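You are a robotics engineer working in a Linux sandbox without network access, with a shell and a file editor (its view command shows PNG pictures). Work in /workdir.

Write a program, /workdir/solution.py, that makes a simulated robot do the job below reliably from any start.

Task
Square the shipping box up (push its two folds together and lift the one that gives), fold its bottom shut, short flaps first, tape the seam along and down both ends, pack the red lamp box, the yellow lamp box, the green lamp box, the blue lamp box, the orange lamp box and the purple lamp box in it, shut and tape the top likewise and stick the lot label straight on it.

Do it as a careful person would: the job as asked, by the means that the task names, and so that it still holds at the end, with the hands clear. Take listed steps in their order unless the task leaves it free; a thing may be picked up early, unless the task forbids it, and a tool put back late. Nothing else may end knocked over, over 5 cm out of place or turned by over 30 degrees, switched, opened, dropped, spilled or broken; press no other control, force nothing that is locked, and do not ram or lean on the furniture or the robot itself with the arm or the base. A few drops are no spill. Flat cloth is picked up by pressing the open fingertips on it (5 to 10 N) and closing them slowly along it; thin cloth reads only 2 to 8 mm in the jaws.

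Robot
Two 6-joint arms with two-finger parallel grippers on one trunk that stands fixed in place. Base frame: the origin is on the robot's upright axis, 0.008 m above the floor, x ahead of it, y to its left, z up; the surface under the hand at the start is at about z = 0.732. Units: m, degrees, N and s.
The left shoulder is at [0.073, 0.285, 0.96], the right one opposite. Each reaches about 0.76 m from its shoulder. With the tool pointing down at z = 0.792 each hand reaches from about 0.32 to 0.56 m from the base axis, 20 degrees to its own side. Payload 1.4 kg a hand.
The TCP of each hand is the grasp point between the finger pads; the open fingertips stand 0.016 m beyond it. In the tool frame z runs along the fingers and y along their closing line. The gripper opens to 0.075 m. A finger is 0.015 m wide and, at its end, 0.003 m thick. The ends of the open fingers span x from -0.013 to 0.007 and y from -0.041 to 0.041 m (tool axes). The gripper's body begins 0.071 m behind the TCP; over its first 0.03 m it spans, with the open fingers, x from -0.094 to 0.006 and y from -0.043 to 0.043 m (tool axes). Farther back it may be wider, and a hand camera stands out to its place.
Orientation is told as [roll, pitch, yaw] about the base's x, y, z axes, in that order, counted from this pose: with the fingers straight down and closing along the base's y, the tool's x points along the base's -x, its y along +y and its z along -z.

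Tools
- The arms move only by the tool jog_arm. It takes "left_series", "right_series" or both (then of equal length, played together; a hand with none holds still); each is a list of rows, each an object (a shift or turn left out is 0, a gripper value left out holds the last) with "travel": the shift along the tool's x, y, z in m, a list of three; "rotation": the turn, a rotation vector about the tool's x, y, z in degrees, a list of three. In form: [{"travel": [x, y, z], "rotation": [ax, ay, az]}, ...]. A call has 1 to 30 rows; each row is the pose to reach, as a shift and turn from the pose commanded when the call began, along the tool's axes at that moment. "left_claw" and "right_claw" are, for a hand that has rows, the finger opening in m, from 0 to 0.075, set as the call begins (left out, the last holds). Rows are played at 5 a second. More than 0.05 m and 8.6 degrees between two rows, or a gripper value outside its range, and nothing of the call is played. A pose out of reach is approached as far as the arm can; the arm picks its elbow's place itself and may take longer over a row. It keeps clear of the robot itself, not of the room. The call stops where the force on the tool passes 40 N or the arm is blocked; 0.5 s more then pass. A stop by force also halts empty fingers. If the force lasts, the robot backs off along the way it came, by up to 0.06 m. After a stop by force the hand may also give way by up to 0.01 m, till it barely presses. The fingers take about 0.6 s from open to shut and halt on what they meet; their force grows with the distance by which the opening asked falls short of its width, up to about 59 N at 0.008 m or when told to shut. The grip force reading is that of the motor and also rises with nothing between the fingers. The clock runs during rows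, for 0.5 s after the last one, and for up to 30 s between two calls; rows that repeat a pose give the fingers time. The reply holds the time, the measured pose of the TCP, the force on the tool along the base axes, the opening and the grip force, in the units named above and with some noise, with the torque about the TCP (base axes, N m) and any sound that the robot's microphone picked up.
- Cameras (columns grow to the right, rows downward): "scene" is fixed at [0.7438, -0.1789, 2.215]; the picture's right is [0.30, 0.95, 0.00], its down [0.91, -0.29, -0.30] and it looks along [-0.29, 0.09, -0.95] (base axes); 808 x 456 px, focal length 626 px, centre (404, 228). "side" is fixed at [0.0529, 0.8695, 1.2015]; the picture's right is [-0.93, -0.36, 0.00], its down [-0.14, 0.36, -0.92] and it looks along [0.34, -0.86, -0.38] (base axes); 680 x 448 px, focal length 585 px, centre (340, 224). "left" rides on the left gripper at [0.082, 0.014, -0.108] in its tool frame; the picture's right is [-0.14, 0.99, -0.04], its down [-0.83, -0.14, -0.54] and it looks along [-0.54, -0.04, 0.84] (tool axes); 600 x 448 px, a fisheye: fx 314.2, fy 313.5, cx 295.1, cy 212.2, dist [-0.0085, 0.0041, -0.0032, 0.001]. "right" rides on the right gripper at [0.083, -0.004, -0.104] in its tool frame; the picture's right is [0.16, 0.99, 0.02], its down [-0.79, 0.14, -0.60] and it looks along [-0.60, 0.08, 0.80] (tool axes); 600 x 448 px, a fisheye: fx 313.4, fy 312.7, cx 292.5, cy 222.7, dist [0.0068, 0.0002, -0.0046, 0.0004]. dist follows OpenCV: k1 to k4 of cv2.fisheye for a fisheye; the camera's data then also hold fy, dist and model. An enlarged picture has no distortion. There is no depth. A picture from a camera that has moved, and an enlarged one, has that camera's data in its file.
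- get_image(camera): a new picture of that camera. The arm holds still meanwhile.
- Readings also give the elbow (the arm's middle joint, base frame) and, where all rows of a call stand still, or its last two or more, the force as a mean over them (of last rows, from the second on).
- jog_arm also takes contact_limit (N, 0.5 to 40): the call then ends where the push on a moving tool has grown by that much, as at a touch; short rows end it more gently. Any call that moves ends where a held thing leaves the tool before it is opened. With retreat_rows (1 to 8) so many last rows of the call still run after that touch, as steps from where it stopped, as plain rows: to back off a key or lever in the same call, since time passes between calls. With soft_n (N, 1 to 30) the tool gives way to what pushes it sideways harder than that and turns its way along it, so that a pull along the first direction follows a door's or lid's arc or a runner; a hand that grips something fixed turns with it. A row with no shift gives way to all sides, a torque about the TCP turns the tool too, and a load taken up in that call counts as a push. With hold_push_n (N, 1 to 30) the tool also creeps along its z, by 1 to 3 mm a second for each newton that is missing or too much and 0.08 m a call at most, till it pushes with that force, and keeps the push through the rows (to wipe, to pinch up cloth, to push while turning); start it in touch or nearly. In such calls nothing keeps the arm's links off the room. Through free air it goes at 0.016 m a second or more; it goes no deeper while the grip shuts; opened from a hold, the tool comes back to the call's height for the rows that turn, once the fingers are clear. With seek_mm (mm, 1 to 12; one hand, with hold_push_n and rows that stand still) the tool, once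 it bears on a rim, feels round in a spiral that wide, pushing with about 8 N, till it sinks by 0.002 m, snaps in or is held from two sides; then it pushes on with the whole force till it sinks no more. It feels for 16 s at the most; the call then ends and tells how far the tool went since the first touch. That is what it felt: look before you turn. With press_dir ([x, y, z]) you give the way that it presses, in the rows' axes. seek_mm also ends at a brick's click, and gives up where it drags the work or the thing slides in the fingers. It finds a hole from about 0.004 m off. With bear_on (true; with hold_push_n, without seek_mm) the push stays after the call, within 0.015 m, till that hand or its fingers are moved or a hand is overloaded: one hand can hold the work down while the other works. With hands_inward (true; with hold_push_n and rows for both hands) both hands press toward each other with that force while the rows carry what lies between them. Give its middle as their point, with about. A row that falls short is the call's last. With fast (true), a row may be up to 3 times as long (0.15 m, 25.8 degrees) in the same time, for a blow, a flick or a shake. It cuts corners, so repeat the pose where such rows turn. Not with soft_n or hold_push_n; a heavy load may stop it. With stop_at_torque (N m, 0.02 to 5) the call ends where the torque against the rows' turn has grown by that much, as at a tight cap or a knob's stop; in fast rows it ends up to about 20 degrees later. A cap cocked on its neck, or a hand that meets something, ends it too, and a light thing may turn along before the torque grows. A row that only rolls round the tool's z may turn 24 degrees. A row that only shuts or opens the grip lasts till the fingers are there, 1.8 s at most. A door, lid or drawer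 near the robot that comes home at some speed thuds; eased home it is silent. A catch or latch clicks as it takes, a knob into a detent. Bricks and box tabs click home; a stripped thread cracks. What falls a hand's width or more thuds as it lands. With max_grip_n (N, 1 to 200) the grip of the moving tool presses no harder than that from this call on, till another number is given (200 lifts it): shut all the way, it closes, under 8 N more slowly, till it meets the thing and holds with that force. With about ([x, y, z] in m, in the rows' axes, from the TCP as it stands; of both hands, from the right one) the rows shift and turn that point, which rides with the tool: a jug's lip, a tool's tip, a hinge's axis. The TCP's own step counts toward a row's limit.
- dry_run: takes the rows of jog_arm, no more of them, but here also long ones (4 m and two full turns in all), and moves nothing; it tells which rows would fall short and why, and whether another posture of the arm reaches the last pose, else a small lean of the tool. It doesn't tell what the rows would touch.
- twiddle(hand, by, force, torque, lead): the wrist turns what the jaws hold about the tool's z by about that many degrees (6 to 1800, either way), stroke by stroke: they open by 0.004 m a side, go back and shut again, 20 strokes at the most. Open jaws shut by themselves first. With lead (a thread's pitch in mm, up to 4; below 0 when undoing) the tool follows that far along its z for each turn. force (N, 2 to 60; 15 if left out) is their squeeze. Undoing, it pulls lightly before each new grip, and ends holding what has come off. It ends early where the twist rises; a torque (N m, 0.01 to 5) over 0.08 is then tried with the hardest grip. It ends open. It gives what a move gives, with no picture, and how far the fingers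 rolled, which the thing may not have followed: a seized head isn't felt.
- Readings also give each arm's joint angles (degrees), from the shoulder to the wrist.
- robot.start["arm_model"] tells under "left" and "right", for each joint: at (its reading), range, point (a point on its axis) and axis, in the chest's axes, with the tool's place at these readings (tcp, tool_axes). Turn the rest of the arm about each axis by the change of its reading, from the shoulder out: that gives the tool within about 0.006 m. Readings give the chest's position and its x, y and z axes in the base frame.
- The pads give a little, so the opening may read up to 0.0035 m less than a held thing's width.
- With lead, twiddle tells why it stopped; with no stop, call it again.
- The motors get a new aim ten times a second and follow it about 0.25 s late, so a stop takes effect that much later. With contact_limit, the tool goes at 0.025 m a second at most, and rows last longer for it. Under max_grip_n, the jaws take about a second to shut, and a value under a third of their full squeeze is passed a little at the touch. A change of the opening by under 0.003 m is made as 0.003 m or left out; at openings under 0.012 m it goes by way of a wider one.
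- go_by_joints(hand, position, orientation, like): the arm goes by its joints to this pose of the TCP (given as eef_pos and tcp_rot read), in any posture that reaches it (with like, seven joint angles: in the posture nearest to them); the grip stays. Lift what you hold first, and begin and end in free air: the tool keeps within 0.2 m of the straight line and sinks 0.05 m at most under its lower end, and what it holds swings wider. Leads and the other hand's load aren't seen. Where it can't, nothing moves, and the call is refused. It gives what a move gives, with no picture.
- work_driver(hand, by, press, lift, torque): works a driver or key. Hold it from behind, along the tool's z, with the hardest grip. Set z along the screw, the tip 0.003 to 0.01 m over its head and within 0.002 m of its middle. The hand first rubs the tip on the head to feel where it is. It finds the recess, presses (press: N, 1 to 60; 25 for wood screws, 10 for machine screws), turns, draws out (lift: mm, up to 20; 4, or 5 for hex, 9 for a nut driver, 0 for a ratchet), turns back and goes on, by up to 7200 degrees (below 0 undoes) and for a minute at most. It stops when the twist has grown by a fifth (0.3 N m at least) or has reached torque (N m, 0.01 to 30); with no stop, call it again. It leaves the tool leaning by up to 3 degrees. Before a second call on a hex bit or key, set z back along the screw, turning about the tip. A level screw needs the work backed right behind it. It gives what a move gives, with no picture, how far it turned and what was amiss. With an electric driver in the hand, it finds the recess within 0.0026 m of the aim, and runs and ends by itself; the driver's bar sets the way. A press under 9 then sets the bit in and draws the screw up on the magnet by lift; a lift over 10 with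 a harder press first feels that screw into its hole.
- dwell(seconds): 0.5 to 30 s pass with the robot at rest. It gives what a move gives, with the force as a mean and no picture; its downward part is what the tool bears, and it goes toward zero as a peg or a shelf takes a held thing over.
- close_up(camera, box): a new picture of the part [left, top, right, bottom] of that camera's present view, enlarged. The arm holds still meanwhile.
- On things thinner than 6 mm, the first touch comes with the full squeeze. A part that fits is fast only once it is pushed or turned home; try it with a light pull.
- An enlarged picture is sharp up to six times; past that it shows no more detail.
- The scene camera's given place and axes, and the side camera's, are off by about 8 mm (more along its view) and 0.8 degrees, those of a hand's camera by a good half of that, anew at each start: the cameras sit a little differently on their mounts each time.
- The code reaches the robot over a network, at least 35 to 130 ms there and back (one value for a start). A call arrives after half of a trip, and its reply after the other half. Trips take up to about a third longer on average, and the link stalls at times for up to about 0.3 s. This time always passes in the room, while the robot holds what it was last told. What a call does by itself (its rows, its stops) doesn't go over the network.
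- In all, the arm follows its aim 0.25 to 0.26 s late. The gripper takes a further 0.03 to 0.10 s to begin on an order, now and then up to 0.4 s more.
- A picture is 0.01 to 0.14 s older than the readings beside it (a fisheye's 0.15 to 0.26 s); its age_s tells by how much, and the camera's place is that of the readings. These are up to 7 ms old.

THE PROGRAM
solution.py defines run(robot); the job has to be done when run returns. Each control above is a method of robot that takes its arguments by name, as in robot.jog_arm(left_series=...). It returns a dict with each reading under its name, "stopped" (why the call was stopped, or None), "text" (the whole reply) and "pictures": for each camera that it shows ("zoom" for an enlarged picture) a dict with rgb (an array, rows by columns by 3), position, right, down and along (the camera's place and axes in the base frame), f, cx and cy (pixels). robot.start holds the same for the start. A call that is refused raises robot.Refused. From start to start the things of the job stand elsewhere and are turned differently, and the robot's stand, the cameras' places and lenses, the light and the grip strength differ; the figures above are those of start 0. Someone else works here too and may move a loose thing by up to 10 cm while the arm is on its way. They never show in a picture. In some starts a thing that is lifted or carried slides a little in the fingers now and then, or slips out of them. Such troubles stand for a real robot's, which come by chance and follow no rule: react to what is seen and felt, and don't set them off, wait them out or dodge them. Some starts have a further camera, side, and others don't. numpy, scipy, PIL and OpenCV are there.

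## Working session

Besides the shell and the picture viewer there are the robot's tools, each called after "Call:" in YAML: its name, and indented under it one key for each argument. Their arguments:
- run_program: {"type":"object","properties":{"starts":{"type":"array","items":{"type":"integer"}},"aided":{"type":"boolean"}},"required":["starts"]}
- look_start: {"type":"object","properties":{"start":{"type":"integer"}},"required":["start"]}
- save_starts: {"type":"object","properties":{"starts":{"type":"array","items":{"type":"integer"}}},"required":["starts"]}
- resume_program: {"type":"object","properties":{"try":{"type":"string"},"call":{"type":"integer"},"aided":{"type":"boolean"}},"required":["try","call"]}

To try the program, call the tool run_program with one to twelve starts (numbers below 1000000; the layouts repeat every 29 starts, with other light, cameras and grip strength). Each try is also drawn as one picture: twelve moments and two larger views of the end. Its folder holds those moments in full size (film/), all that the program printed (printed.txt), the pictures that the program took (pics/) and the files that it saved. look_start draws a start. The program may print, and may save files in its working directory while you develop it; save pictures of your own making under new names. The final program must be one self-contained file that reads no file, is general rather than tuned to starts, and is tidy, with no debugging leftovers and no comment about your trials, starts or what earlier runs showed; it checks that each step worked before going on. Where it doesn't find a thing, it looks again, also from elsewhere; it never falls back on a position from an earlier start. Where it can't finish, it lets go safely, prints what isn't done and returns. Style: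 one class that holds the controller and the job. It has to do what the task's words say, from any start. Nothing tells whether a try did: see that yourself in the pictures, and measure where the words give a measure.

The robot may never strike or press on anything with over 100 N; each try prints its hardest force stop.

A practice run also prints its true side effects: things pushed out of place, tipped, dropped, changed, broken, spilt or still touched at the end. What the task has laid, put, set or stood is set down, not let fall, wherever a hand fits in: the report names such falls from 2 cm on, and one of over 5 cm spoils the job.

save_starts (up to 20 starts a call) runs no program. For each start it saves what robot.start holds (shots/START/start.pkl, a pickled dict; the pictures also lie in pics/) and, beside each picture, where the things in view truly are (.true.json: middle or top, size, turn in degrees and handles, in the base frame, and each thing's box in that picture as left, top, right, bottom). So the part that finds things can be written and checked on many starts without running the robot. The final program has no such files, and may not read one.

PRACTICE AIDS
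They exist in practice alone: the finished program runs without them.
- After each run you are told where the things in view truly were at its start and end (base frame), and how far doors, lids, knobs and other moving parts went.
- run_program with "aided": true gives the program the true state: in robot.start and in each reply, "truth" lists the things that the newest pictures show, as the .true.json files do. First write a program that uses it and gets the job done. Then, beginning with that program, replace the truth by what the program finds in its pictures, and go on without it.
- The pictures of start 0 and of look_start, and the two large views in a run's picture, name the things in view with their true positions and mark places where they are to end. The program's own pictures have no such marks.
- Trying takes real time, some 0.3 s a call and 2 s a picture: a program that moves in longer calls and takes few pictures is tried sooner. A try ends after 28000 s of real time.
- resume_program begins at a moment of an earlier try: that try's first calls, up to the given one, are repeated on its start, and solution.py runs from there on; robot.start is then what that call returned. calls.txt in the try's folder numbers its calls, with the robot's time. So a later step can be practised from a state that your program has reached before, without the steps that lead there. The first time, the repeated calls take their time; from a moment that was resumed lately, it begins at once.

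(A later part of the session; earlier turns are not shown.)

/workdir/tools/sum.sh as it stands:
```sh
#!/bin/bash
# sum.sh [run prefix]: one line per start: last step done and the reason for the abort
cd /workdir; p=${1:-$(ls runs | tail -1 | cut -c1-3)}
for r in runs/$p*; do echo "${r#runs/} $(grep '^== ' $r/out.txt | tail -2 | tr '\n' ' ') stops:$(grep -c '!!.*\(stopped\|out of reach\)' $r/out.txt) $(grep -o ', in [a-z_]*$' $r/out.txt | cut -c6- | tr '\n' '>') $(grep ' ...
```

Call:
run_program:
  starts: [1,3,4,5,8,10,11,12]
  aided: true

```text
start 1: the program ran to its end; ended at 911 s after 458 calls; force stops 0; side effects: small carton front top is still touched; sc gun is still touched; small carton back top is still touched; picture: runs/110_start1/film.png
truly, at the start (base frame, m): shipping box middle [0.448, 0.016, 0.74], turned -78.0 degrees; red lamp box middle [0.44, -0.463, 0.78], turned -162.0 degrees; shipping box inside top [0.399, 0.007, 0.816], turned -78.0 degrees; yellow lamp box middle [0.415, -0.3, 0.78], turned 118.0 degrees; green lamp box middle [0.693, -0.321, 0.78], turned -69.0 degrees; blue lamp box middle [0.608, -0.332, 0.78], turned 47.0 degrees; orange lamp box middle [0.518, -0.373, 0.78], turned -122.0 degrees; purple lamp box middle [0.526, -0.454, 0.78], turned 157.0 degrees; lot label middle [0.416, 0.466, 0.813], turned -91.0 degrees; shipping box left bottom flap middle [0.353, 0.033, 0.746], turned to 0.0 degrees (shut 90.0, open 0.0); shipping box front bottom flap middle [0.356, -0.002, 0.74], turned to 0.0 degrees (shut 90.0, open 0.0); shipping box left wall middle [0.441, 0.051, 0.746], turned to 2.0 degrees (shut 90.0, open 0.0); shipping box back bottom flap middle [0.386, -0.149, 0.749], turned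 to 0.0 degrees (shut 90.0, open 0.0); shipping box right bottom flap middle [0.397, -0.183, 0.742], turned to -0.0 degrees (shut 90.0, open 0.0); shipping box back wall middle [0.478, -0.13, 0.749], turned to 178.0 degrees (shut 90.0, open 0.0); shipping box left top flap middle [0.529, 0.069, 0.746], turned to 0.0 degrees (shut 90.0, open 0.0)
truly, at the end (base frame, m): shipping box middle [0.527, 0.039, 0.795], turned -59.0 degrees; red lamp box middle [0.465, 0.075, 0.787], turned 121.0 degrees; shipping box inside top [0.461, -0.001, 0.746], turned -59.0 degrees; yellow lamp box middle [0.539, -0.038, 0.787], turned -57.0 degrees; green lamp box middle [0.503, 0.018, 0.783], turned 122.0 degrees; blue lamp box middle [0.413, 0.044, 0.787], turned -59.0 degrees; orange lamp box middle [0.486, -0.071, 0.787], turned 122.0 degrees; purple lamp box middle [0.448, -0.015, 0.783], turned 32.0 degrees; lot label middle [0.416, 0.466, 0.813], turned -91.0 degrees; shipping box front top flap middle [0.494, 0.019, 0.851], turned to 90.3 degrees (shut 90.0, open 0.0); shipping box back top flap middle [0.431, -0.027, 0.852], turned to 88.4 degrees (shut 90.0, open 0.0); shipping box right top flap middle [0.5, -0.068, 0.847], turned to 90.0 degrees (shut 90.0, open 0.0); blue tape gun middle [0.549, -0.121, 1.017], turned -53.0 degrees; shipping box left top flap middle [0.426, 0.06, 0.847], turned to 90.0 degrees (shut 90.0, open 0.0); shipping box back wall middle [0.399, -0.047, 0.795], turned to 92.6 degrees (shut 90.0, open 0.0); shipping box right wall middle [0.521, -0.1, 0.795], turned to 87.4 degrees (shut 90.0, open 0.0)
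truly, parts that move: shipping box left bottom flap turns from 90 (shut) to 0 (open) degrees: 0 at the start, 0 to 112 on the way, 89.7 at the end; shipping box front bottom flap turns from 90 (shut) to 0 (open) degrees: 0 at the start, -5 to 90.3 on the way, 90 at the end; shipping box left wall turns from 90 (shut) to 0 (open) degrees: 2 at the start, 2 to 135 on the way, 87.4 at the end; shipping box back bottom flap turns from 90 (shut) to 0 (open) degrees: 0 at the start, -5 to 90.3 on the way, 90.2 at the end; shipping box right bottom flap turns from 90 (shut) to 0 (open) degrees: -0 at the start, -0 to 107.5 on the way, 89.8 at the end; shipping box back wall turns from 90 (shut) to 0 (open) degrees: 178 at the start, 45 to 178 on the way, 92.6 at the end; shipping box left top flap turns from 90 (shut) to 0 (open) degrees: 0 at the start, 0 to 100.4 on the way, 90 at the end; shipping box front top flap turns from 90 (shut) to 0 (open) degrees: 0 at the start, -1.4 to 90.3 on the way, 90.3 at the end

start 3: the program ran to its end; ended at 833 s after 413 calls; force stops 0; side effects: small carton front top is still touched; sc gun is still touched; small carton back top is still touched; picture: runs/110_start3/film.png
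truly, at the start (base frame, m): shipping box middle [0.472, 0.069, 0.735], turned -88.0 degrees; red lamp box middle [0.316, -0.224, 0.777], turned 42.0 degrees; shipping box inside top [0.423, 0.068, 0.811], turned -88.0 degrees; yellow lamp box middle [0.383, -0.257, 0.777], turned -160.0 degrees; green lamp box middle [0.384, -0.418, 0.777], turned -133.0 degrees; blue lamp box middle [0.371, -0.509, 0.777], turned 38.0 degrees; orange lamp box middle [0.493, -0.281, 0.777], turned 177.0 degrees; purple lamp box middle [0.378, -0.332, 0.777], turned -2.0 degrees; lot label middle [0.499, 0.501, 0.808], turned -67.0 degrees; shipping box front bottom flap middle [0.379, 0.066, 0.735], turned to 0.0 degrees (shut 90.0, open 0.0); shipping box back bottom flap middle [0.383, -0.083, 0.744], turned to 0.0 degrees (shut 90.0, open 0.0); shipping box left bottom flap middle [0.382, 0.102, 0.741], turned to 0.0 degrees (shut 90.0, open 0.0); shipping box back wall middle [0.477, -0.081, 0.744], turned to 178.0 degrees (shut 90.0, open 0.0); shipping box left wall middle [0.471, 0.104, 0.741], turned to 2.0 degrees (shut 90.0, open 0.0); shipping box back top flap middle [0.57, -0.078, 0.744], turned to 0.0 degrees (shut 90.0, open 0.0); shipping box left top flap middle [0.561, 0.107, 0.741], turned to 0.0 degrees (shut 90.0, open 0.0)
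truly, at the end (base frame, m): shipping box middle [0.546, 0.02, 0.79], turned -60.0 degrees; red lamp box middle [0.484, 0.06, 0.784], turned 27.0 degrees; shipping box inside top [0.479, -0.019, 0.741], turned -60.0 degrees; green lamp box middle [0.522, 0.0, 0.78], turned -58.0 degrees; blue lamp box middle [0.43, 0.03, 0.784], turned -62.0 degrees; orange lamp box middle [0.508, -0.087, 0.784], turned 27.0 degrees; purple lamp box middle [0.465, -0.029, 0.78], turned 30.0 degrees; lot label middle [0.499, 0.501, 0.808], turned -67.0 degrees; shipping box front top flap middle [0.513, 0.0, 0.846], turned to 90.3 degrees (shut 90.0, open 0.0); shipping box back top flap middle [0.448, -0.042, 0.847], turned to 88.2 degrees (shut 90.0, open 0.0); shipping box right top flap middle [0.516, -0.085, 0.842], turned to 90.0 degrees (shut 90.0, open 0.0); blue tape gun middle [0.566, -0.137, 1.013], turned -59.0 degrees; shipping box left top flap middle [0.444, 0.044, 0.842], turned to 90.0 degrees (shut 90.0, open 0.0); shipping box back wall middle [0.414, -0.061, 0.79], turned to 91.5 degrees (shut 90.0, open 0.0); shipping box right wall middle [0.536, -0.117, 0.79], turned to 88.5 degrees (shut 90.0, open 0.0); shipping box front bottom flap middle [0.513, 0.0, 0.735], turned to 90.0 degrees (shut 90.0, open 0.0)
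truly, parts that move: shipping box front bottom flap turns from 90 (shut) to 0 (open) degrees: 0 at the start, -5.4 to 90.3 on the way, 90 at the end; shipping box back bottom flap turns from 90 (shut) to 0 (open) degrees: 0 at the start, -5.5 to 90.3 on the way, 90.2 at the end; shipping box left bottom flap turns from 90 (shut) to 0 (open) degrees: 0 at the start, 0 to 109.5 on the way, 89.7 at the end; shipping box back wall turns from 90 (shut) to 0 (open) degrees: 178 at the start, 45 to 178 on the way, 91.5 at the end; shipping box left wall turns from 90 (shut) to 0 (open) degrees: 2 at the start, 2 to 135 on the way, 88.5 at the end; shipping box back top flap turns from 90 (shut) to 0 (open) degrees: 0 at the start, -3.9 to 90.3 on the way, 88.2 at the end; shipping box left top flap turns from 90 (shut) to 0 (open) degrees: 0 at the start, 0 to 97.7 on the way, 90 at the end; shipping box front top flap turns from 90 (shut) to 0 (open) degrees: 0 at the start, -1.9 to 90.3 on the way, 90.3 at the end

start 4: the program ran to its end; ended at 952 s after 486 calls; force stops 0; side effects: small carton front top is still touched; sc gun is still touched; small carton back top is still touched; picture: runs/110_start4/film.png
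truly, at the start (base frame, m): red lamp box middle [0.634, -0.303, 0.788], turned 45.0 degrees; shipping box inside top [0.464, 0.133, 0.824], turned -106.0 degrees; yellow lamp box middle [0.554, -0.217, 0.788], turned 139.0 degrees; green lamp box middle [0.428, -0.367, 0.788], turned 16.0 degrees; blue lamp box middle [0.517, -0.28, 0.788], turned -49.0 degrees; orange lamp box middle [0.439, -0.18, 0.788], turned 75.0 degrees; purple lamp box middle [0.609, -0.391, 0.788], turned -122.0 degrees; lot label middle [0.504, 0.481, 0.821], turned -62.0 degrees; shipping box back bottom flap middle [0.38, 0.001, 0.757], turned to 0.0 degrees (shut 90.0, open 0.0); shipping box right bottom flap middle [0.374, -0.034, 0.75], turned to -0.0 degrees (shut 90.0, open 0.0); shipping box front bottom flap middle [0.421, 0.145, 0.747], turned to 0.0 degrees (shut 90.0, open 0.0); shipping box back wall middle [0.47, -0.025, 0.757], turned to 178.0 degrees (shut 90.0, open 0.0); shipping box left bottom flap middle [0.434, 0.178, 0.754], turned to 0.0 degrees (shut 90.0, open 0.0); shipping box right wall middle [0.46, -0.059, 0.75], turned to 2.0 degrees (shut 90.0, open 0.0); shipping box left wall middle [0.521, 0.153, 0.754], turned to 2.0 degrees (shut 90.0, open 0.0); shipping box back top flap middle [0.56, -0.051, 0.757], turned to 0.0 degrees (shut 90.0, open 0.0)
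truly, at the end (base frame, m): shipping box middle [0.51, 0.052, 0.803], turned -63.0 degrees; red lamp box middle [0.449, 0.091, 0.795], turned 24.0 degrees; shipping box inside top [0.442, 0.017, 0.753], turned -63.0 degrees; yellow lamp box middle [0.513, -0.023, 0.795], turned -64.0 degrees; green lamp box middle [0.482, 0.038, 0.791], turned 118.0 degrees; blue lamp box middle [0.395, 0.066, 0.795], turned -64.0 degrees; orange lamp box middle [0.459, -0.049, 0.795], turned -64.0 degrees; purple lamp box middle [0.425, 0.01, 0.791], turned -153.0 degrees; lot label middle [0.504, 0.481, 0.821], turned -62.0 degrees; shipping box front top flap middle [0.476, 0.035, 0.859], turned to 90.3 degrees (shut 90.0, open 0.0); shipping box back top flap middle [0.409, -0.003, 0.86], turned to 88.2 degrees (shut 90.0, open 0.0); shipping box right top flap middle [0.475, -0.05, 0.855], turned to 90.0 degrees (shut 90.0, open 0.0); blue tape gun middle [0.522, -0.118, 1.011], turned -59.0 degrees; shipping box left top flap middle [0.409, 0.081, 0.855], turned to 90.0 degrees (shut 90.0, open 0.0); shipping box back wall middle [0.375, -0.021, 0.803], turned to 91.2 degrees (shut 90.0, open 0.0); shipping box right wall middle [0.494, -0.084, 0.803], turned to 88.8 degrees (shut 90.0, open 0.0)
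truly, parts that move: shipping box back bottom flap turns from 90 (shut) to 0 (open) degrees: 0 at the start, -10.9 to 90.3 on the way, 90.1 at the end; shipping box right bottom flap turns from 90 (shut) to 0 (open) degrees: -0 at the start, -0.1 to 112.3 on the way, 89.8 at the end; shipping box front bottom flap turns from 90 (shut) to 0 (open) degrees: 0 at the start, -4.3 to 90.3 on the way, 90 at the end; shipping box back wall turns from 90 (shut) to 0 (open) degrees: 178 at the start, 45 to 178 on the way, 91.2 at the end; shipping box left bottom flap turns from 90 (shut) to 0 (open) degrees: 0 at the start, 0 to 113.9 on the way, 89.7 at the end; shipping box right wall turns from 90 (shut) to 0 (open) degrees: 2 at the start, 2 to 91.6 on the way, 88.8 at the end; shipping box left wall turns from 90 (shut) to 0 (open) degrees: 2 at the start, 2 to 135 on the way, 88.8 at the end; shipping box back top flap turns from 90 (shut) to 0 (open) degrees: 0 at the start, -2.5 to 90.3 on the way, 88.2 at the end

start 5: the program ran to its end; ended at 385 s after 179 calls; force stops 0; side effects: small carton back bottom is still touched; small carton front bottom is still touched; picture: runs/110_start5/film.png
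truly, at the start (base frame, m): shipping box middle [0.518, -0.016, 0.752], turned -78.0 degrees; red lamp box middle [0.575, -0.354, 0.792], turned 81.0 degrees; shipping box inside top [0.47, -0.026, 0.828], turned -78.0 degrees; yellow lamp box middle [0.492, -0.336, 0.792], turned -145.0 degrees; green lamp box middle [0.386, -0.485, 0.792], turned -48.0 degrees; blue lamp box middle [0.397, -0.329, 0.792], turned -104.0 degrees; orange lamp box middle [0.488, -0.498, 0.792], turned -113.0 degrees; purple lamp box middle [0.401, -0.566, 0.792], turned -125.0 degrees; lot label middle [0.497, 0.397, 0.825], turned -123.0 degrees; label feeder middle [0.529, 0.377, 0.787], turned -123.0 degrees; blue tape gun middle [0.568, 0.17, 0.779], turned 55.0 degrees; shipping box left bottom flap middle [0.423, 0.0, 0.758], turned to 0.0 degrees (shut 90.0, open 0.0); shipping box left wall middle [0.511, 0.019, 0.758], turned to 2.0 degrees (shut 90.0, open 0.0); packing tape roll middle [0.52, -0.652, 0.772], turned 31.0 degrees; shipping box front bottom flap middle [0.426, -0.035, 0.752], turned to 0.0 degrees (shut 90.0, open 0.0)
truly, at the end (base frame, m): shipping box middle [0.369, -0.004, 0.881], turned -74.0 degrees; red lamp box middle [0.575, -0.354, 0.792], turned 81.0 degrees; shipping box inside top [0.443, 0.016, 0.931], turned -74.0 degrees; yellow lamp box middle [0.492, -0.336, 0.792], turned -145.0 degrees; green lamp box middle [0.386, -0.485, 0.792], turned -48.0 degrees; blue lamp box middle [0.397, -0.329, 0.792], turned -104.0 degrees; orange lamp box middle [0.488, -0.498, 0.792], turned -113.0 degrees; purple lamp box middle [0.401, -0.566, 0.792], turned -125.0 degrees; lot label middle [0.497, 0.397, 0.825], turned -123.0 degrees; shipping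 box back bottom flap middle [0.482, 0.021, 0.937], turned to 90.3 degrees (shut 90.0, open 0.0); shipping box front bottom flap middle [0.406, 0.006, 0.938], turned to 88.6 degrees (shut 90.0, open 0.0); shipping box right bottom flap middle [0.465, -0.057, 0.933], turned to 90.0 degrees (shut 90.0, open 0.0); shipping box left bottom flap middle [0.423, 0.084, 0.933], turned to 90.0 degrees (shut 90.0, open 0.0); shipping box back wall middle [0.519, 0.031, 0.881], turned to 92.4 degrees (shut 90.0, open 0.0); shipping box right wall middle [0.474, -0.094, 0.881], turned to 87.6 degrees (shut 90.0, open 0.0); shipping box left wall middle [0.414, 0.121, 0.881], turned to 87.6 degrees (shut 90.0, open 0.0)
truly, parts that move: shipping box left bottom flap turns from 90 (shut) to 0 (open) degrees: 0 at the start, 0 to 110.4 on the way, 90 at the end; shipping box left wall turns from 90 (shut) to 0 (open) degrees: 2 at the start, 2 to 135 on the way, 87.6 at the end; shipping box front bottom flap turns from 90 (shut) to 0 (open) degrees: 0 at the start, -3.6 to 90.3 on the way, 88.6 at the end; shipping box left top flap turns from 90 (shut) to 0 (open) degrees: 0 at the start, 0 to 0.4 on the way, 0.4 at the end; shipping box front top flap turns from 90 (shut) to 0 (open) degrees: 0 at the start, 0 to 0.1 on the way, 0.1 at the end; shipping box back bottom flap turns from 90 (shut) to 0 (open) degrees: 0 at the start, -6.1 to 90.3 on the way, 90.3 at the end; shipping box back wall turns from 90 (shut) to 0 (open) degrees: 178 at the start, 45 to 178 on the way, 92.4 at the end; shipping box right bottom flap turns from 90 (shut) to 0 (open) degrees: -0 at the start, -0 to 107.8 on the way, 90 at the end

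start 8: the program ran to its end; ended at 856 s after 432 calls; force stops 0; side effects: small carton front top is still touched; sc gun is still touched; small carton back top is still touched; picture: runs/110_start8/film.png
truly, at the start (base frame, m): shipping box middle [0.373, 0.03, 0.749], turned -80.0 degrees; red lamp box middle [0.353, -0.513, 0.789], turned -118.0 degrees; shipping box inside top [0.325, 0.021, 0.826], turned -80.0 degrees; yellow lamp box middle [0.393, -0.33, 0.789], turned 113.0 degrees; green lamp box middle [0.431, -0.46, 0.789], turned 86.0 degrees; blue lamp box middle [0.522, -0.24, 0.789], turned 10.0 degrees; orange lamp box middle [0.321, -0.31, 0.789], turned -175.0 degrees; purple lamp box middle [0.564, -0.349, 0.789], turned 174.0 degrees; lot label middle [0.443, 0.488, 0.822], turned -97.0 degrees; shipping box left bottom flap middle [0.279, 0.049, 0.755], turned to 0.0 degrees (shut 90.0, open 0.0); shipping box front bottom flap middle [0.281, 0.014, 0.749], turned to 0.0 degrees (shut 90.0, open 0.0); shipping box left wall middle [0.368, 0.064, 0.755], turned to 2.0 degrees (shut 90.0, open 0.0); shipping box back bottom flap middle [0.306, -0.134, 0.758], turned to 0.0 degrees (shut 90.0, open 0.0); shipping box back wall middle [0.399, -0.118, 0.758], turned to 178.0 degrees (shut 90.0, open 0.0); shipping box left top flap middle [0.456, 0.08, 0.755], turned to 0.0 degrees (shut 90.0, open 0.0); shipping box front top flap middle [0.466, 0.046, 0.749], turned to 0.0 degrees (shut 90.0, open 0.0)
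truly, at the end (base frame, m): shipping box middle [0.541, 0.018, 0.805], turned -60.0 degrees; red lamp box middle [0.48, 0.054, 0.796], turned -153.0 degrees; shipping box inside top [0.475, -0.02, 0.755], turned -60.0 degrees; yellow lamp box middle [0.548, -0.054, 0.796], turned -151.0 degrees; green lamp box middle [0.515, 0.004, 0.792], turned 120.0 degrees; blue lamp box middle [0.427, 0.028, 0.796], turned 28.0 degrees; orange lamp box middle [0.493, -0.08, 0.796], turned 28.0 degrees; purple lamp box middle [0.457, -0.019, 0.792], turned 29.0 degrees; lot label middle [0.443, 0.488, 0.822], turned -97.0 degrees; shipping box front top flap middle [0.508, -0.001, 0.86], turned to 90.3 degrees (shut 90.0, open 0.0); shipping box back top flap middle [0.442, -0.041, 0.861], turned to 88.2 degrees (shut 90.0, open 0.0); shipping box right top flap middle [0.511, -0.085, 0.856], turned to 90.0 degrees (shut 90.0, open 0.0); blue tape gun middle [0.55, -0.143, 1.019], turned -58.0 degrees; shipping box left top flap middle [0.439, 0.044, 0.856], turned to 90.0 degrees (shut 90.0, open 0.0); shipping box back wall middle [0.409, -0.06, 0.805], turned to 91.0 degrees (shut 90.0, open 0.0); shipping box right wall middle [0.53, -0.118, 0.805], turned to 89.0 degrees (shut 90.0, open 0.0)
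truly, parts that move: shipping box left bottom flap turns from 90 (shut) to 0 (open) degrees: 0 at the start, 0 to 106.8 on the way, 89.7 at the end; shipping box front bottom flap turns from 90 (shut) to 0 (open) degrees: 0 at the start, -4.6 to 90.3 on the way, 90 at the end; shipping box left wall turns from 90 (shut) to 0 (open) degrees: 2 at the start, 2 to 135 on the way, 89 at the end; shipping box back bottom flap turns from 90 (shut) to 0 (open) degrees: 0 at the start, -6.7 to 90.3 on the way, 90.1 at the end; shipping box back wall turns from 90 (shut) to 0 (open) degrees: 178 at the start, 45 to 178 on the way, 91 at the end; shipping box left top flap turns from 90 (shut) to 0 (open) degrees: 0 at the start, 0 to 96.4 on the way, 90 at the end; shipping box front top flap turns from 90 (shut) to 0 (open) degrees: 0 at the start, -0.7 to 90.3 on the way, 90.3 at the end; shipping box back top flap turns from 90 (shut) to 0 (open) degrees: 0 at the start, -3.1 to 90.3 on the way, 88.2 at the end

start 10: the program ran to its end; ended at 871 s after 436 calls; force stops 0; side effects: small carton front top is still touched; sc gun is still touched; small carton back top is still touched; picture: runs/110_start10/film.png
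truly, at the start (base frame, m): shipping box middle [0.419, 0.146, 0.734], turned -112.0 degrees; red lamp box middle [0.346, -0.217, 0.775], turned 84.0 degrees; shipping box inside top [0.373, 0.165, 0.811], turned -112.0 degrees; yellow lamp box middle [0.43, -0.211, 0.775], turned -143.0 degrees; green lamp box middle [0.424, -0.406, 0.775], turned -8.0 degrees; blue lamp box middle [0.454, -0.281, 0.775], turned -24.0 degrees; orange lamp box middle [0.378, -0.344, 0.775], turned 153.0 degrees; purple lamp box middle [0.572, -0.337, 0.775], turned 121.0 degrees; lot label middle [0.335, 0.534, 0.808], turned -76.0 degrees; shipping box back bottom flap middle [0.275, 0.043, 0.743], turned to 0.0 degrees (shut 90.0, open 0.0); shipping box right bottom flap middle [0.265, 0.009, 0.737], turned to -0.0 degrees (shut 90.0, open 0.0); shipping box back wall middle [0.362, 0.008, 0.743], turned to 178.0 degrees (shut 90.0, open 0.0); shipping box right wall middle [0.348, -0.025, 0.737], turned to 2.0 degrees (shut 90.0, open 0.0); shipping box front bottom flap middle [0.332, 0.182, 0.734], turned to 0.0 degrees (shut 90.0, open 0.0); shipping box left bottom flap middle [0.349, 0.213, 0.741], turned to 0.0 degrees (shut 90.0, open 0.0); shipping box back top flap middle [0.449, -0.028, 0.743], turned to 0.0 degrees (shut 90.0, open 0.0)
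truly, at the end (base frame, m): shipping box middle [0.53, 0.038, 0.79], turned -63.0 degrees; red lamp box middle [0.473, 0.079, 0.782], turned 26.0 degrees; shipping box inside top [0.461, 0.003, 0.74], turned -63.0 degrees; yellow lamp box middle [0.539, -0.04, 0.782], turned -61.0 degrees; green lamp box middle [0.507, 0.02, 0.778], turned 118.0 degrees; blue lamp box middle [0.418, 0.05, 0.782], turned -154.0 degrees; orange lamp box middle [0.48, -0.069, 0.782], turned -64.0 degrees; purple lamp box middle [0.448, -0.006, 0.778], turned -63.0 degrees; lot label middle [0.335, 0.534, 0.808], turned -76.0 degrees; shipping box front top flap middle [0.496, 0.02, 0.845], turned to 90.3 degrees (shut 90.0, open 0.0); shipping box back top flap middle [0.429, -0.019, 0.847], turned to 88.6 degrees (shut 90.0, open 0.0); shipping box right top flap middle [0.495, -0.065, 0.842], turned to 90.0 degrees (shut 90.0, open 0.0); blue tape gun middle [0.548, -0.127, 1.028], turned -59.0 degrees; shipping box left top flap middle [0.43, 0.067, 0.842], turned to 90.0 degrees (shut 90.0, open 0.0); shipping box back wall middle [0.395, -0.036, 0.79], turned to 91.8 degrees (shut 90.0, open 0.0); shipping box right wall middle [0.513, -0.099, 0.79], turned to 88.2 degrees (shut 90.0, open 0.0)
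truly, parts that move: shipping box back bottom flap turns from 90 (shut) to 0 (open) degrees: 0 at the start, -10.4 to 90.3 on the way, 90.1 at the end; shipping box right bottom flap turns from 90 (shut) to 0 (open) degrees: -0 at the start, -0.1 to 108.2 on the way, 89.8 at the end; shipping box back wall turns from 90 (shut) to 0 (open) degrees: 178 at the start, 45 to 178 on the way, 91.8 at the end; shipping box right wall turns from 90 (shut) to 0 (open) degrees: 2 at the start, 2 to 91.6 on the way, 88.2 at the end; shipping box front bottom flap turns from 90 (shut) to 0 (open) degrees: 0 at the start, -4.8 to 90.3 on the way, 90 at the end; shipping box left bottom flap turns from 90 (shut) to 0 (open) degrees: 0 at the start, 0 to 113.5 on the way, 89.7 at the end; shipping box back top flap turns from 90 (shut) to 0 (open) degrees: 0 at the start, -4.7 to 90.3 on the way, 88.6 at the end; shipping box left wall turns from 90 (shut) to 0 (open) degrees: 2 at the start, 2 to 135 on the way, 88.2 at the end

start 11: the program ran to its end; ended at 320 s after 153 calls; force stops 0; side effects: none; picture: runs/110_start11/film.png
truly, at the start (base frame, m): shipping box middle [0.525, 0.162, 0.736], turned -76.0 degrees; red lamp box middle [0.637, -0.26, 0.777], turned -153.0 degrees; shipping box inside top [0.477, 0.15, 0.813], turned -76.0 degrees; yellow lamp box middle [0.473, -0.367, 0.777], turned -10.0 degrees; green lamp box middle [0.449, -0.21, 0.777], turned 64.0 degrees; blue lamp box middle [0.513, -0.487, 0.777], turned -11.0 degrees; orange lamp box middle [0.625, -0.17, 0.777], turned -23.0 degrees; purple lamp box middle [0.511, -0.153, 0.777], turned 23.0 degrees; lot label middle [0.405, 0.54, 0.809], turned -106.0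 degrees; shipping box front bottom flap middle [0.434, 0.14, 0.736], turned to 0.0 degrees (shut 90.0, open 0.0); shipping box left bottom flap middle [0.429, 0.175, 0.742], turned to 0.0 degrees (shut 90.0, open 0.0); shipping box back bottom flap middle [0.469, -0.006, 0.745], turned to 0.0 degrees (shut 90.0, open 0.0); shipping box right bottom flap middle [0.481, -0.039, 0.738], turned to -0.0 degrees (shut 90.0, open 0.0); shipping box left wall middle [0.517, 0.196, 0.742], turned to 2.0 degrees (shut 90.0, open 0.0); shipping box back wall middle [0.56, 0.017, 0.745], turned to 178.0 degrees (shut 90.0, open 0.0); shipping box left top flap middle [0.604, 0.218, 0.742], turned to 0.0 degrees (shut 90.0, open 0.0)
truly, at the end (base frame, m): shipping box middle [0.35, 0.323, 0.866], turned -74.0 degrees; red lamp box middle [0.637, -0.26, 0.777], turned -153.0 degrees; shipping box inside top [0.423, 0.345, 0.915], turned -74.0 degrees; yellow lamp box middle [0.473, -0.367, 0.777], turned -10.0 degrees; green lamp box middle [0.449, -0.21, 0.777], turned 64.0 degrees; blue lamp box middle [0.513, -0.487, 0.777], turned -11.0 degrees; orange lamp box middle [0.625, -0.17, 0.777], turned -23.0 degrees; purple lamp box middle [0.511, -0.153, 0.777], turned 23.0 degrees; lot label middle [0.405, 0.54, 0.809], turned -106.0 degrees; shipping box right bottom flap middle [0.453, 0.248, 0.95], turned to 31.8 degrees (shut 90.0, open 0.0); shipping box front bottom flap middle [0.35, 0.324, 0.959], turned to 1.0 degrees (shut 90.0, open 0.0); shipping box back bottom flap middle [0.502, 0.349, 0.959], turned to -1.5 degrees (shut 90.0, open 0.0); shipping box right wall middle [0.456, 0.229, 0.866], turned to 83.2 degrees (shut 90.0, open 0.0); shipping box back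 wall middle [0.501, 0.349, 0.866], turned to 96.8 degrees (shut 90.0, open 0.0); shipping box left bottom flap middle [0.395, 0.444, 0.956], turned to -0.0 degrees (shut 90.0, open 0.0); shipping box right top flap middle [0.456, 0.229, 0.776], turned to -0.0 degrees (shut 90.0, open 0.0)
truly, parts that move: shipping box front bottom flap turns from 90 (shut) to 0 (open) degrees: 0 at the start, 0 to 1 on the way, 1 at the end; shipping box left bottom flap turns from 90 (shut) to 0 (open) degrees: 0 at the start, 0 to 0 on the way, -0 at the end; shipping box back bottom flap turns from 90 (shut) to 0 (open) degrees: 0 at the start, -6.8 to 0.7 on the way, -1.5 at the end; shipping box right bottom flap turns from 90 (shut) to 0 (open) degrees: -0 at the start, -0 to 33.1 on the way, 31.8 at the end; shipping box left wall turns from 90 (shut) to 0 (open) degrees: 2 at the start, 2 to 135 on the way, 83.2 at the end; shipping box back wall turns from 90 (shut) to 0 (open) degrees: 178 at the start, 45 to 178 on the way, 96.8 at the end; shipping box left top flap turns from 90 (shut) to 0 (open) degrees: 0 at the start, 0 to 0.4 on the way, 0.4 at the end; shipping box front top flap turns from 90 (shut) to 0 (open) degrees: 0 at the start, 0 to 0.6 on the way, 0.5 at the end

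start 12: the program ran to its end; ended at 902 s after 433 calls; force stops 0; side effects: small carton front top is still touched; sc gun is still touched; small carton back top is still touched; picture: runs/110_start12/film.png
truly, at the start (base frame, m): shipping box middle [0.465, 0.079, 0.735], turned -85.0 degrees; red lamp box middle [0.315, -0.213, 0.776], turned 60.0 degrees; shipping box inside top [0.416, 0.074, 0.812], turned -85.0 degrees; yellow lamp box middle [0.327, -0.452, 0.776], turned -15.0 degrees; green lamp box middle [0.514, -0.405, 0.776], turned 123.0 degrees; blue lamp box middle [0.414, -0.378, 0.776], turned -27.0 degrees; orange lamp box middle [0.525, -0.317, 0.776], turned -42.0 degrees; purple lamp box middle [0.426, -0.268, 0.776], turned -40.0 degrees; lot label middle [0.468, 0.44, 0.809], turned -95.0 degrees; shipping box left bottom flap middle [0.373, 0.106, 0.742], turned to 0.0 degrees (shut 90.0, open 0.0); shipping box front bottom flap middle [0.372, 0.07, 0.735], turned to 0.0 degrees (shut 90.0, open 0.0); shipping box back bottom flap middle [0.385, -0.079, 0.744], turned to 0.0 degrees (shut 90.0, open 0.0); shipping box left wall middle [0.462, 0.114, 0.742], turned to 2.0 degrees (shut 90.0, open 0.0); shipping box right bottom flap middle [0.393, -0.113, 0.738], turned to -0.0 degrees (shut 90.0, open 0.0); shipping box back wall middle [0.479, -0.07, 0.744], turned to 178.0 degrees (shut 90.0, open 0.0); packing tape roll middle [0.503, -0.576, 0.757], turned -43.0 degrees
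truly, at the end (base frame, m): shipping box middle [0.513, 0.044, 0.791], turned -59.0 degrees; red lamp box middle [0.451, 0.084, 0.783], turned 30.0 degrees; shipping box inside top [0.447, 0.004, 0.741], turned -59.0 degrees; yellow lamp box middle [0.521, -0.032, 0.783], turned 121.0 degrees; green lamp box middle [0.485, 0.028, 0.779], turned -149.0 degrees; blue lamp box middle [0.398, 0.047, 0.783], turned -149.0 degrees; orange lamp box middle [0.467, -0.066, 0.783], turned 32.0 degrees; purple lamp box middle [0.43, -0.008, 0.779], turned 31.0 degrees; lot label middle [0.468, 0.44, 0.809], turned -95.0 degrees; shipping box front top flap middle [0.48, 0.024, 0.846], turned to 90.3 degrees (shut 90.0, open 0.0); shipping box back top flap middle [0.418, -0.021, 0.847], turned to 88.8 degrees (shut 90.0, open 0.0); shipping box right top flap middle [0.486, -0.062, 0.843], turned to 90.0 degrees (shut 90.0, open 0.0); blue tape gun middle [0.539, -0.123, 1.004], turned -54.0 degrees; shipping box left top flap middle [0.412, 0.066, 0.843], turned to 90.0 degrees (shut 90.0, open 0.0); shipping box back wall middle [0.385, -0.041, 0.791], turned to 92.6 degrees (shut 90.0, open 0.0); shipping box right wall middle [0.506, -0.094, 0.791], turned to 87.4 degrees (shut 90.0, open 0.0)
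truly, parts that move: shipping box left bottom flap turns from 90 (shut) to 0 (open) degrees: 0 at the start, 0 to 109.5 on the way, 89.7 at the end; shipping box front bottom flap turns from 90 (shut) to 0 (open) degrees: 0 at the start, -6.5 to 90.3 on the way, 90 at the end; shipping box back bottom flap turns from 90 (shut) to 0 (open) degrees: 0 at the start, -5.5 to 90.3 on the way, 90.1 at the end; shipping box left wall turns from 90 (shut) to 0 (open) degrees: 2 at the start, 2 to 135 on the way, 87.4 at the end; shipping box right bottom flap turns from 90 (shut) to 0 (open) degrees: -0 at the start, -0 to 106.9 on the way, 89.8 at the end; shipping box back wall turns from 90 (shut) to 0 (open) degrees: 178 at the start, 45 to 178 on the way, 92.6 at the end; shipping box left top flap turns from 90 (shut) to 0 (open) degrees: 0 at the start, 0 to 99.7 on the way, 90 at the end; shipping box front top flap turns from 90 (shut) to 0 (open) degrees: 0 at the start, -1.4 to 90.3 on the way, 90.3 at the end
```

```bash
cd /workdir; bash tools/sum.sh; cut -c1-220 /tmp/dc2.txt | head -32
```

```text
110_start1 == [439] t=879.6 s15 == [458] t=910.7 end  stops:2 move>move>play>expect> RuntimeError: a move was cut short: out of reach
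110_start10 == [417] t=841.4 s15 == [436] t=871.4 end  stops:1 move>move>play>expect> RuntimeError: a move was cut short: out of reach
110_start11 == [134] t=277.7 s4 == [153] t=320.2 end  stops:0 run>main>shut_flaps>insist> RuntimeError: the right flap doesn't fold
110_start12 == [399] t=842.9 s15 == [433] t=902.2 end  stops:1 move>move>play>expect> RuntimeError: a move was cut short: out of reach
110_start3 == [394] t=804.8 s15 == [413] t=832.9 end  stops:1 move>move>play>expect> RuntimeError: a move was cut short: out of reach
110_start4 == [467] t=921.9 s15 == [486] t=952.2 end  stops:2 move>move>play>expect> RuntimeError: a move was cut short: out of reach
110_start5 == [164] t=363.3 s5 == [179] t=384.8 end  stops:1 travel>travel>play>recover>play>check_loads> InterruptedError: a thing has slipped out of the left hand
110_start8 == [413] t=827.4 s15 == [432] t=856.2 end  stops:2 move>move>play>expect> RuntimeError: a move was cut short: out of reach
the tape doesn't stick on the left end ['tape', 'insist'] self.insist(self.tape_left_end, "the tape doesn't stick on the left end")
the tape doesn't stick on the left end ['tape', 'insist'] self.insist(self.tape_left_end, "the tape doesn't stick on the left end")
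the tape doesn't stick on the left end ['tape', 'insist'] self.insist(self.tape_left_end, "the tape doesn't stick on the left end")
the tape doesn't stick on the left end ['tape', 'insist'] self.insist(self.tape_left_end, "the tape doesn't stick on the left end")
the tape doesn't stick on the left end ['tape', 'insist'] self.insist(self.tape_left_end, "the tape doesn't stick on the left end")
the tape doesn't stick on the left end ['tape', 'insist'] self.insist(self.tape_left_end, "the tape doesn't stick on the left end")
the tape doesn't stick on the left end ['tape', 'insist'] self.insist(self.tape_left_end, "the tape doesn't stick on the left end")
the tape doesn't stick on the left end ['tape', 'insist'] self.insist(self.tape_left_end, "the tape doesn't stick on the left end")
the tape doesn't stick on the left end ['tape', 'insist'] self.insist(self.tape_left_end, "the tape doesn't stick on the left end")
the tape doesn't stick on the left end ['tape', 'insist'] self.insist(self.tape_left_end, "the tape doesn't stick on the left end")
the tape doesn't stick on the left end ['tape', 'insist'] self.insist(self.tape_left_end, "the tape doesn't stick on the left end")
the tape doesn't stick on the left end ['tape', 'insist'] self.insist(self.tape_left_end, "the tape doesn't stick on the left end")
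the tape doesn't stick on the left end ['tape', 'insist'] self.insist(self.tape_left_end, "the tape doesn't stick on the left end")
the tape doesn't stick on the left end ['tape', 'insist'] self.insist(self.tape_left_end, "the tape doesn't stick on the left end")
the tape doesn't stick on the left end ['tape', 'insist'] self.insist(self.tape_left_end, "the tape doesn't stick on the left end")
the tape doesn't stick on the left end ['tape', 'insist'] self.insist(self.tape_left_end, "the tape doesn't stick on the left end")
the tape doesn't stick on the left end ['tape', 'insist'] self.insist(self.tape_left_end, "the tape doesn't stick on the left end")
the tape doesn't stick on the left end ['tape', 'insist'] self.insist(self.tape_left_end, "the tape doesn't stick on the left end")
the tape doesn't stick on the left end ['tape', 'insist'] self.insist(self.tape_left_end, "the tape doesn't stick on the left end")
the tape doesn't stick on the left end ['tape', 'insist'] self.insist(self.tape_left_end, "the tape doesn't stick on the left end")
the tape doesn't stick on the left end ['tape', 'insist'] self.insist(self.tape_left_end, "the tape doesn't stick on the left end")
the tape doesn't stick on the left end ['tape', 'insist'] self.insist(self.tape_left_end, "the tape doesn't stick on the left end")
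the tape doesn't stick on the left end ['tape', 'insist'] self.insist(self.tape_left_end, "the tape doesn't stick on the left end")
the tape doesn't stick on the left end ['tape', 'insist'] self.insist(self.tape_left_end, "the tape doesn't stick on the left end")
the tape doesn't stick on the left end ['tape', 'insist'] self.insist(self.tape_left_end, "the tape doesn't stick on the left end")
the tape doesn't stick on the left end ['tape', 'insist'] self.insist(self.tape_left_end, "the tape doesn't stick on the left end")
the tape doesn't stick on the left end ['tape', 'insist'] self.insist(self.tape_left_end, "the tape doesn't stick on the left end")
the tape doesn't stick on the left end ['tape', 'insist'] self.insist(self.tape_left_end, "the tape doesn't stick on the left end")
the tape doesn't stick on the left end ['tape', 'insist'] self.insist(self.tape_left_end, "the tape doesn't stick on the left end")
the tape doesn't stick on the left end ['tape', 'insist'] self.insist(self.tape_left_end, "the tape doesn't stick on the left end")
```

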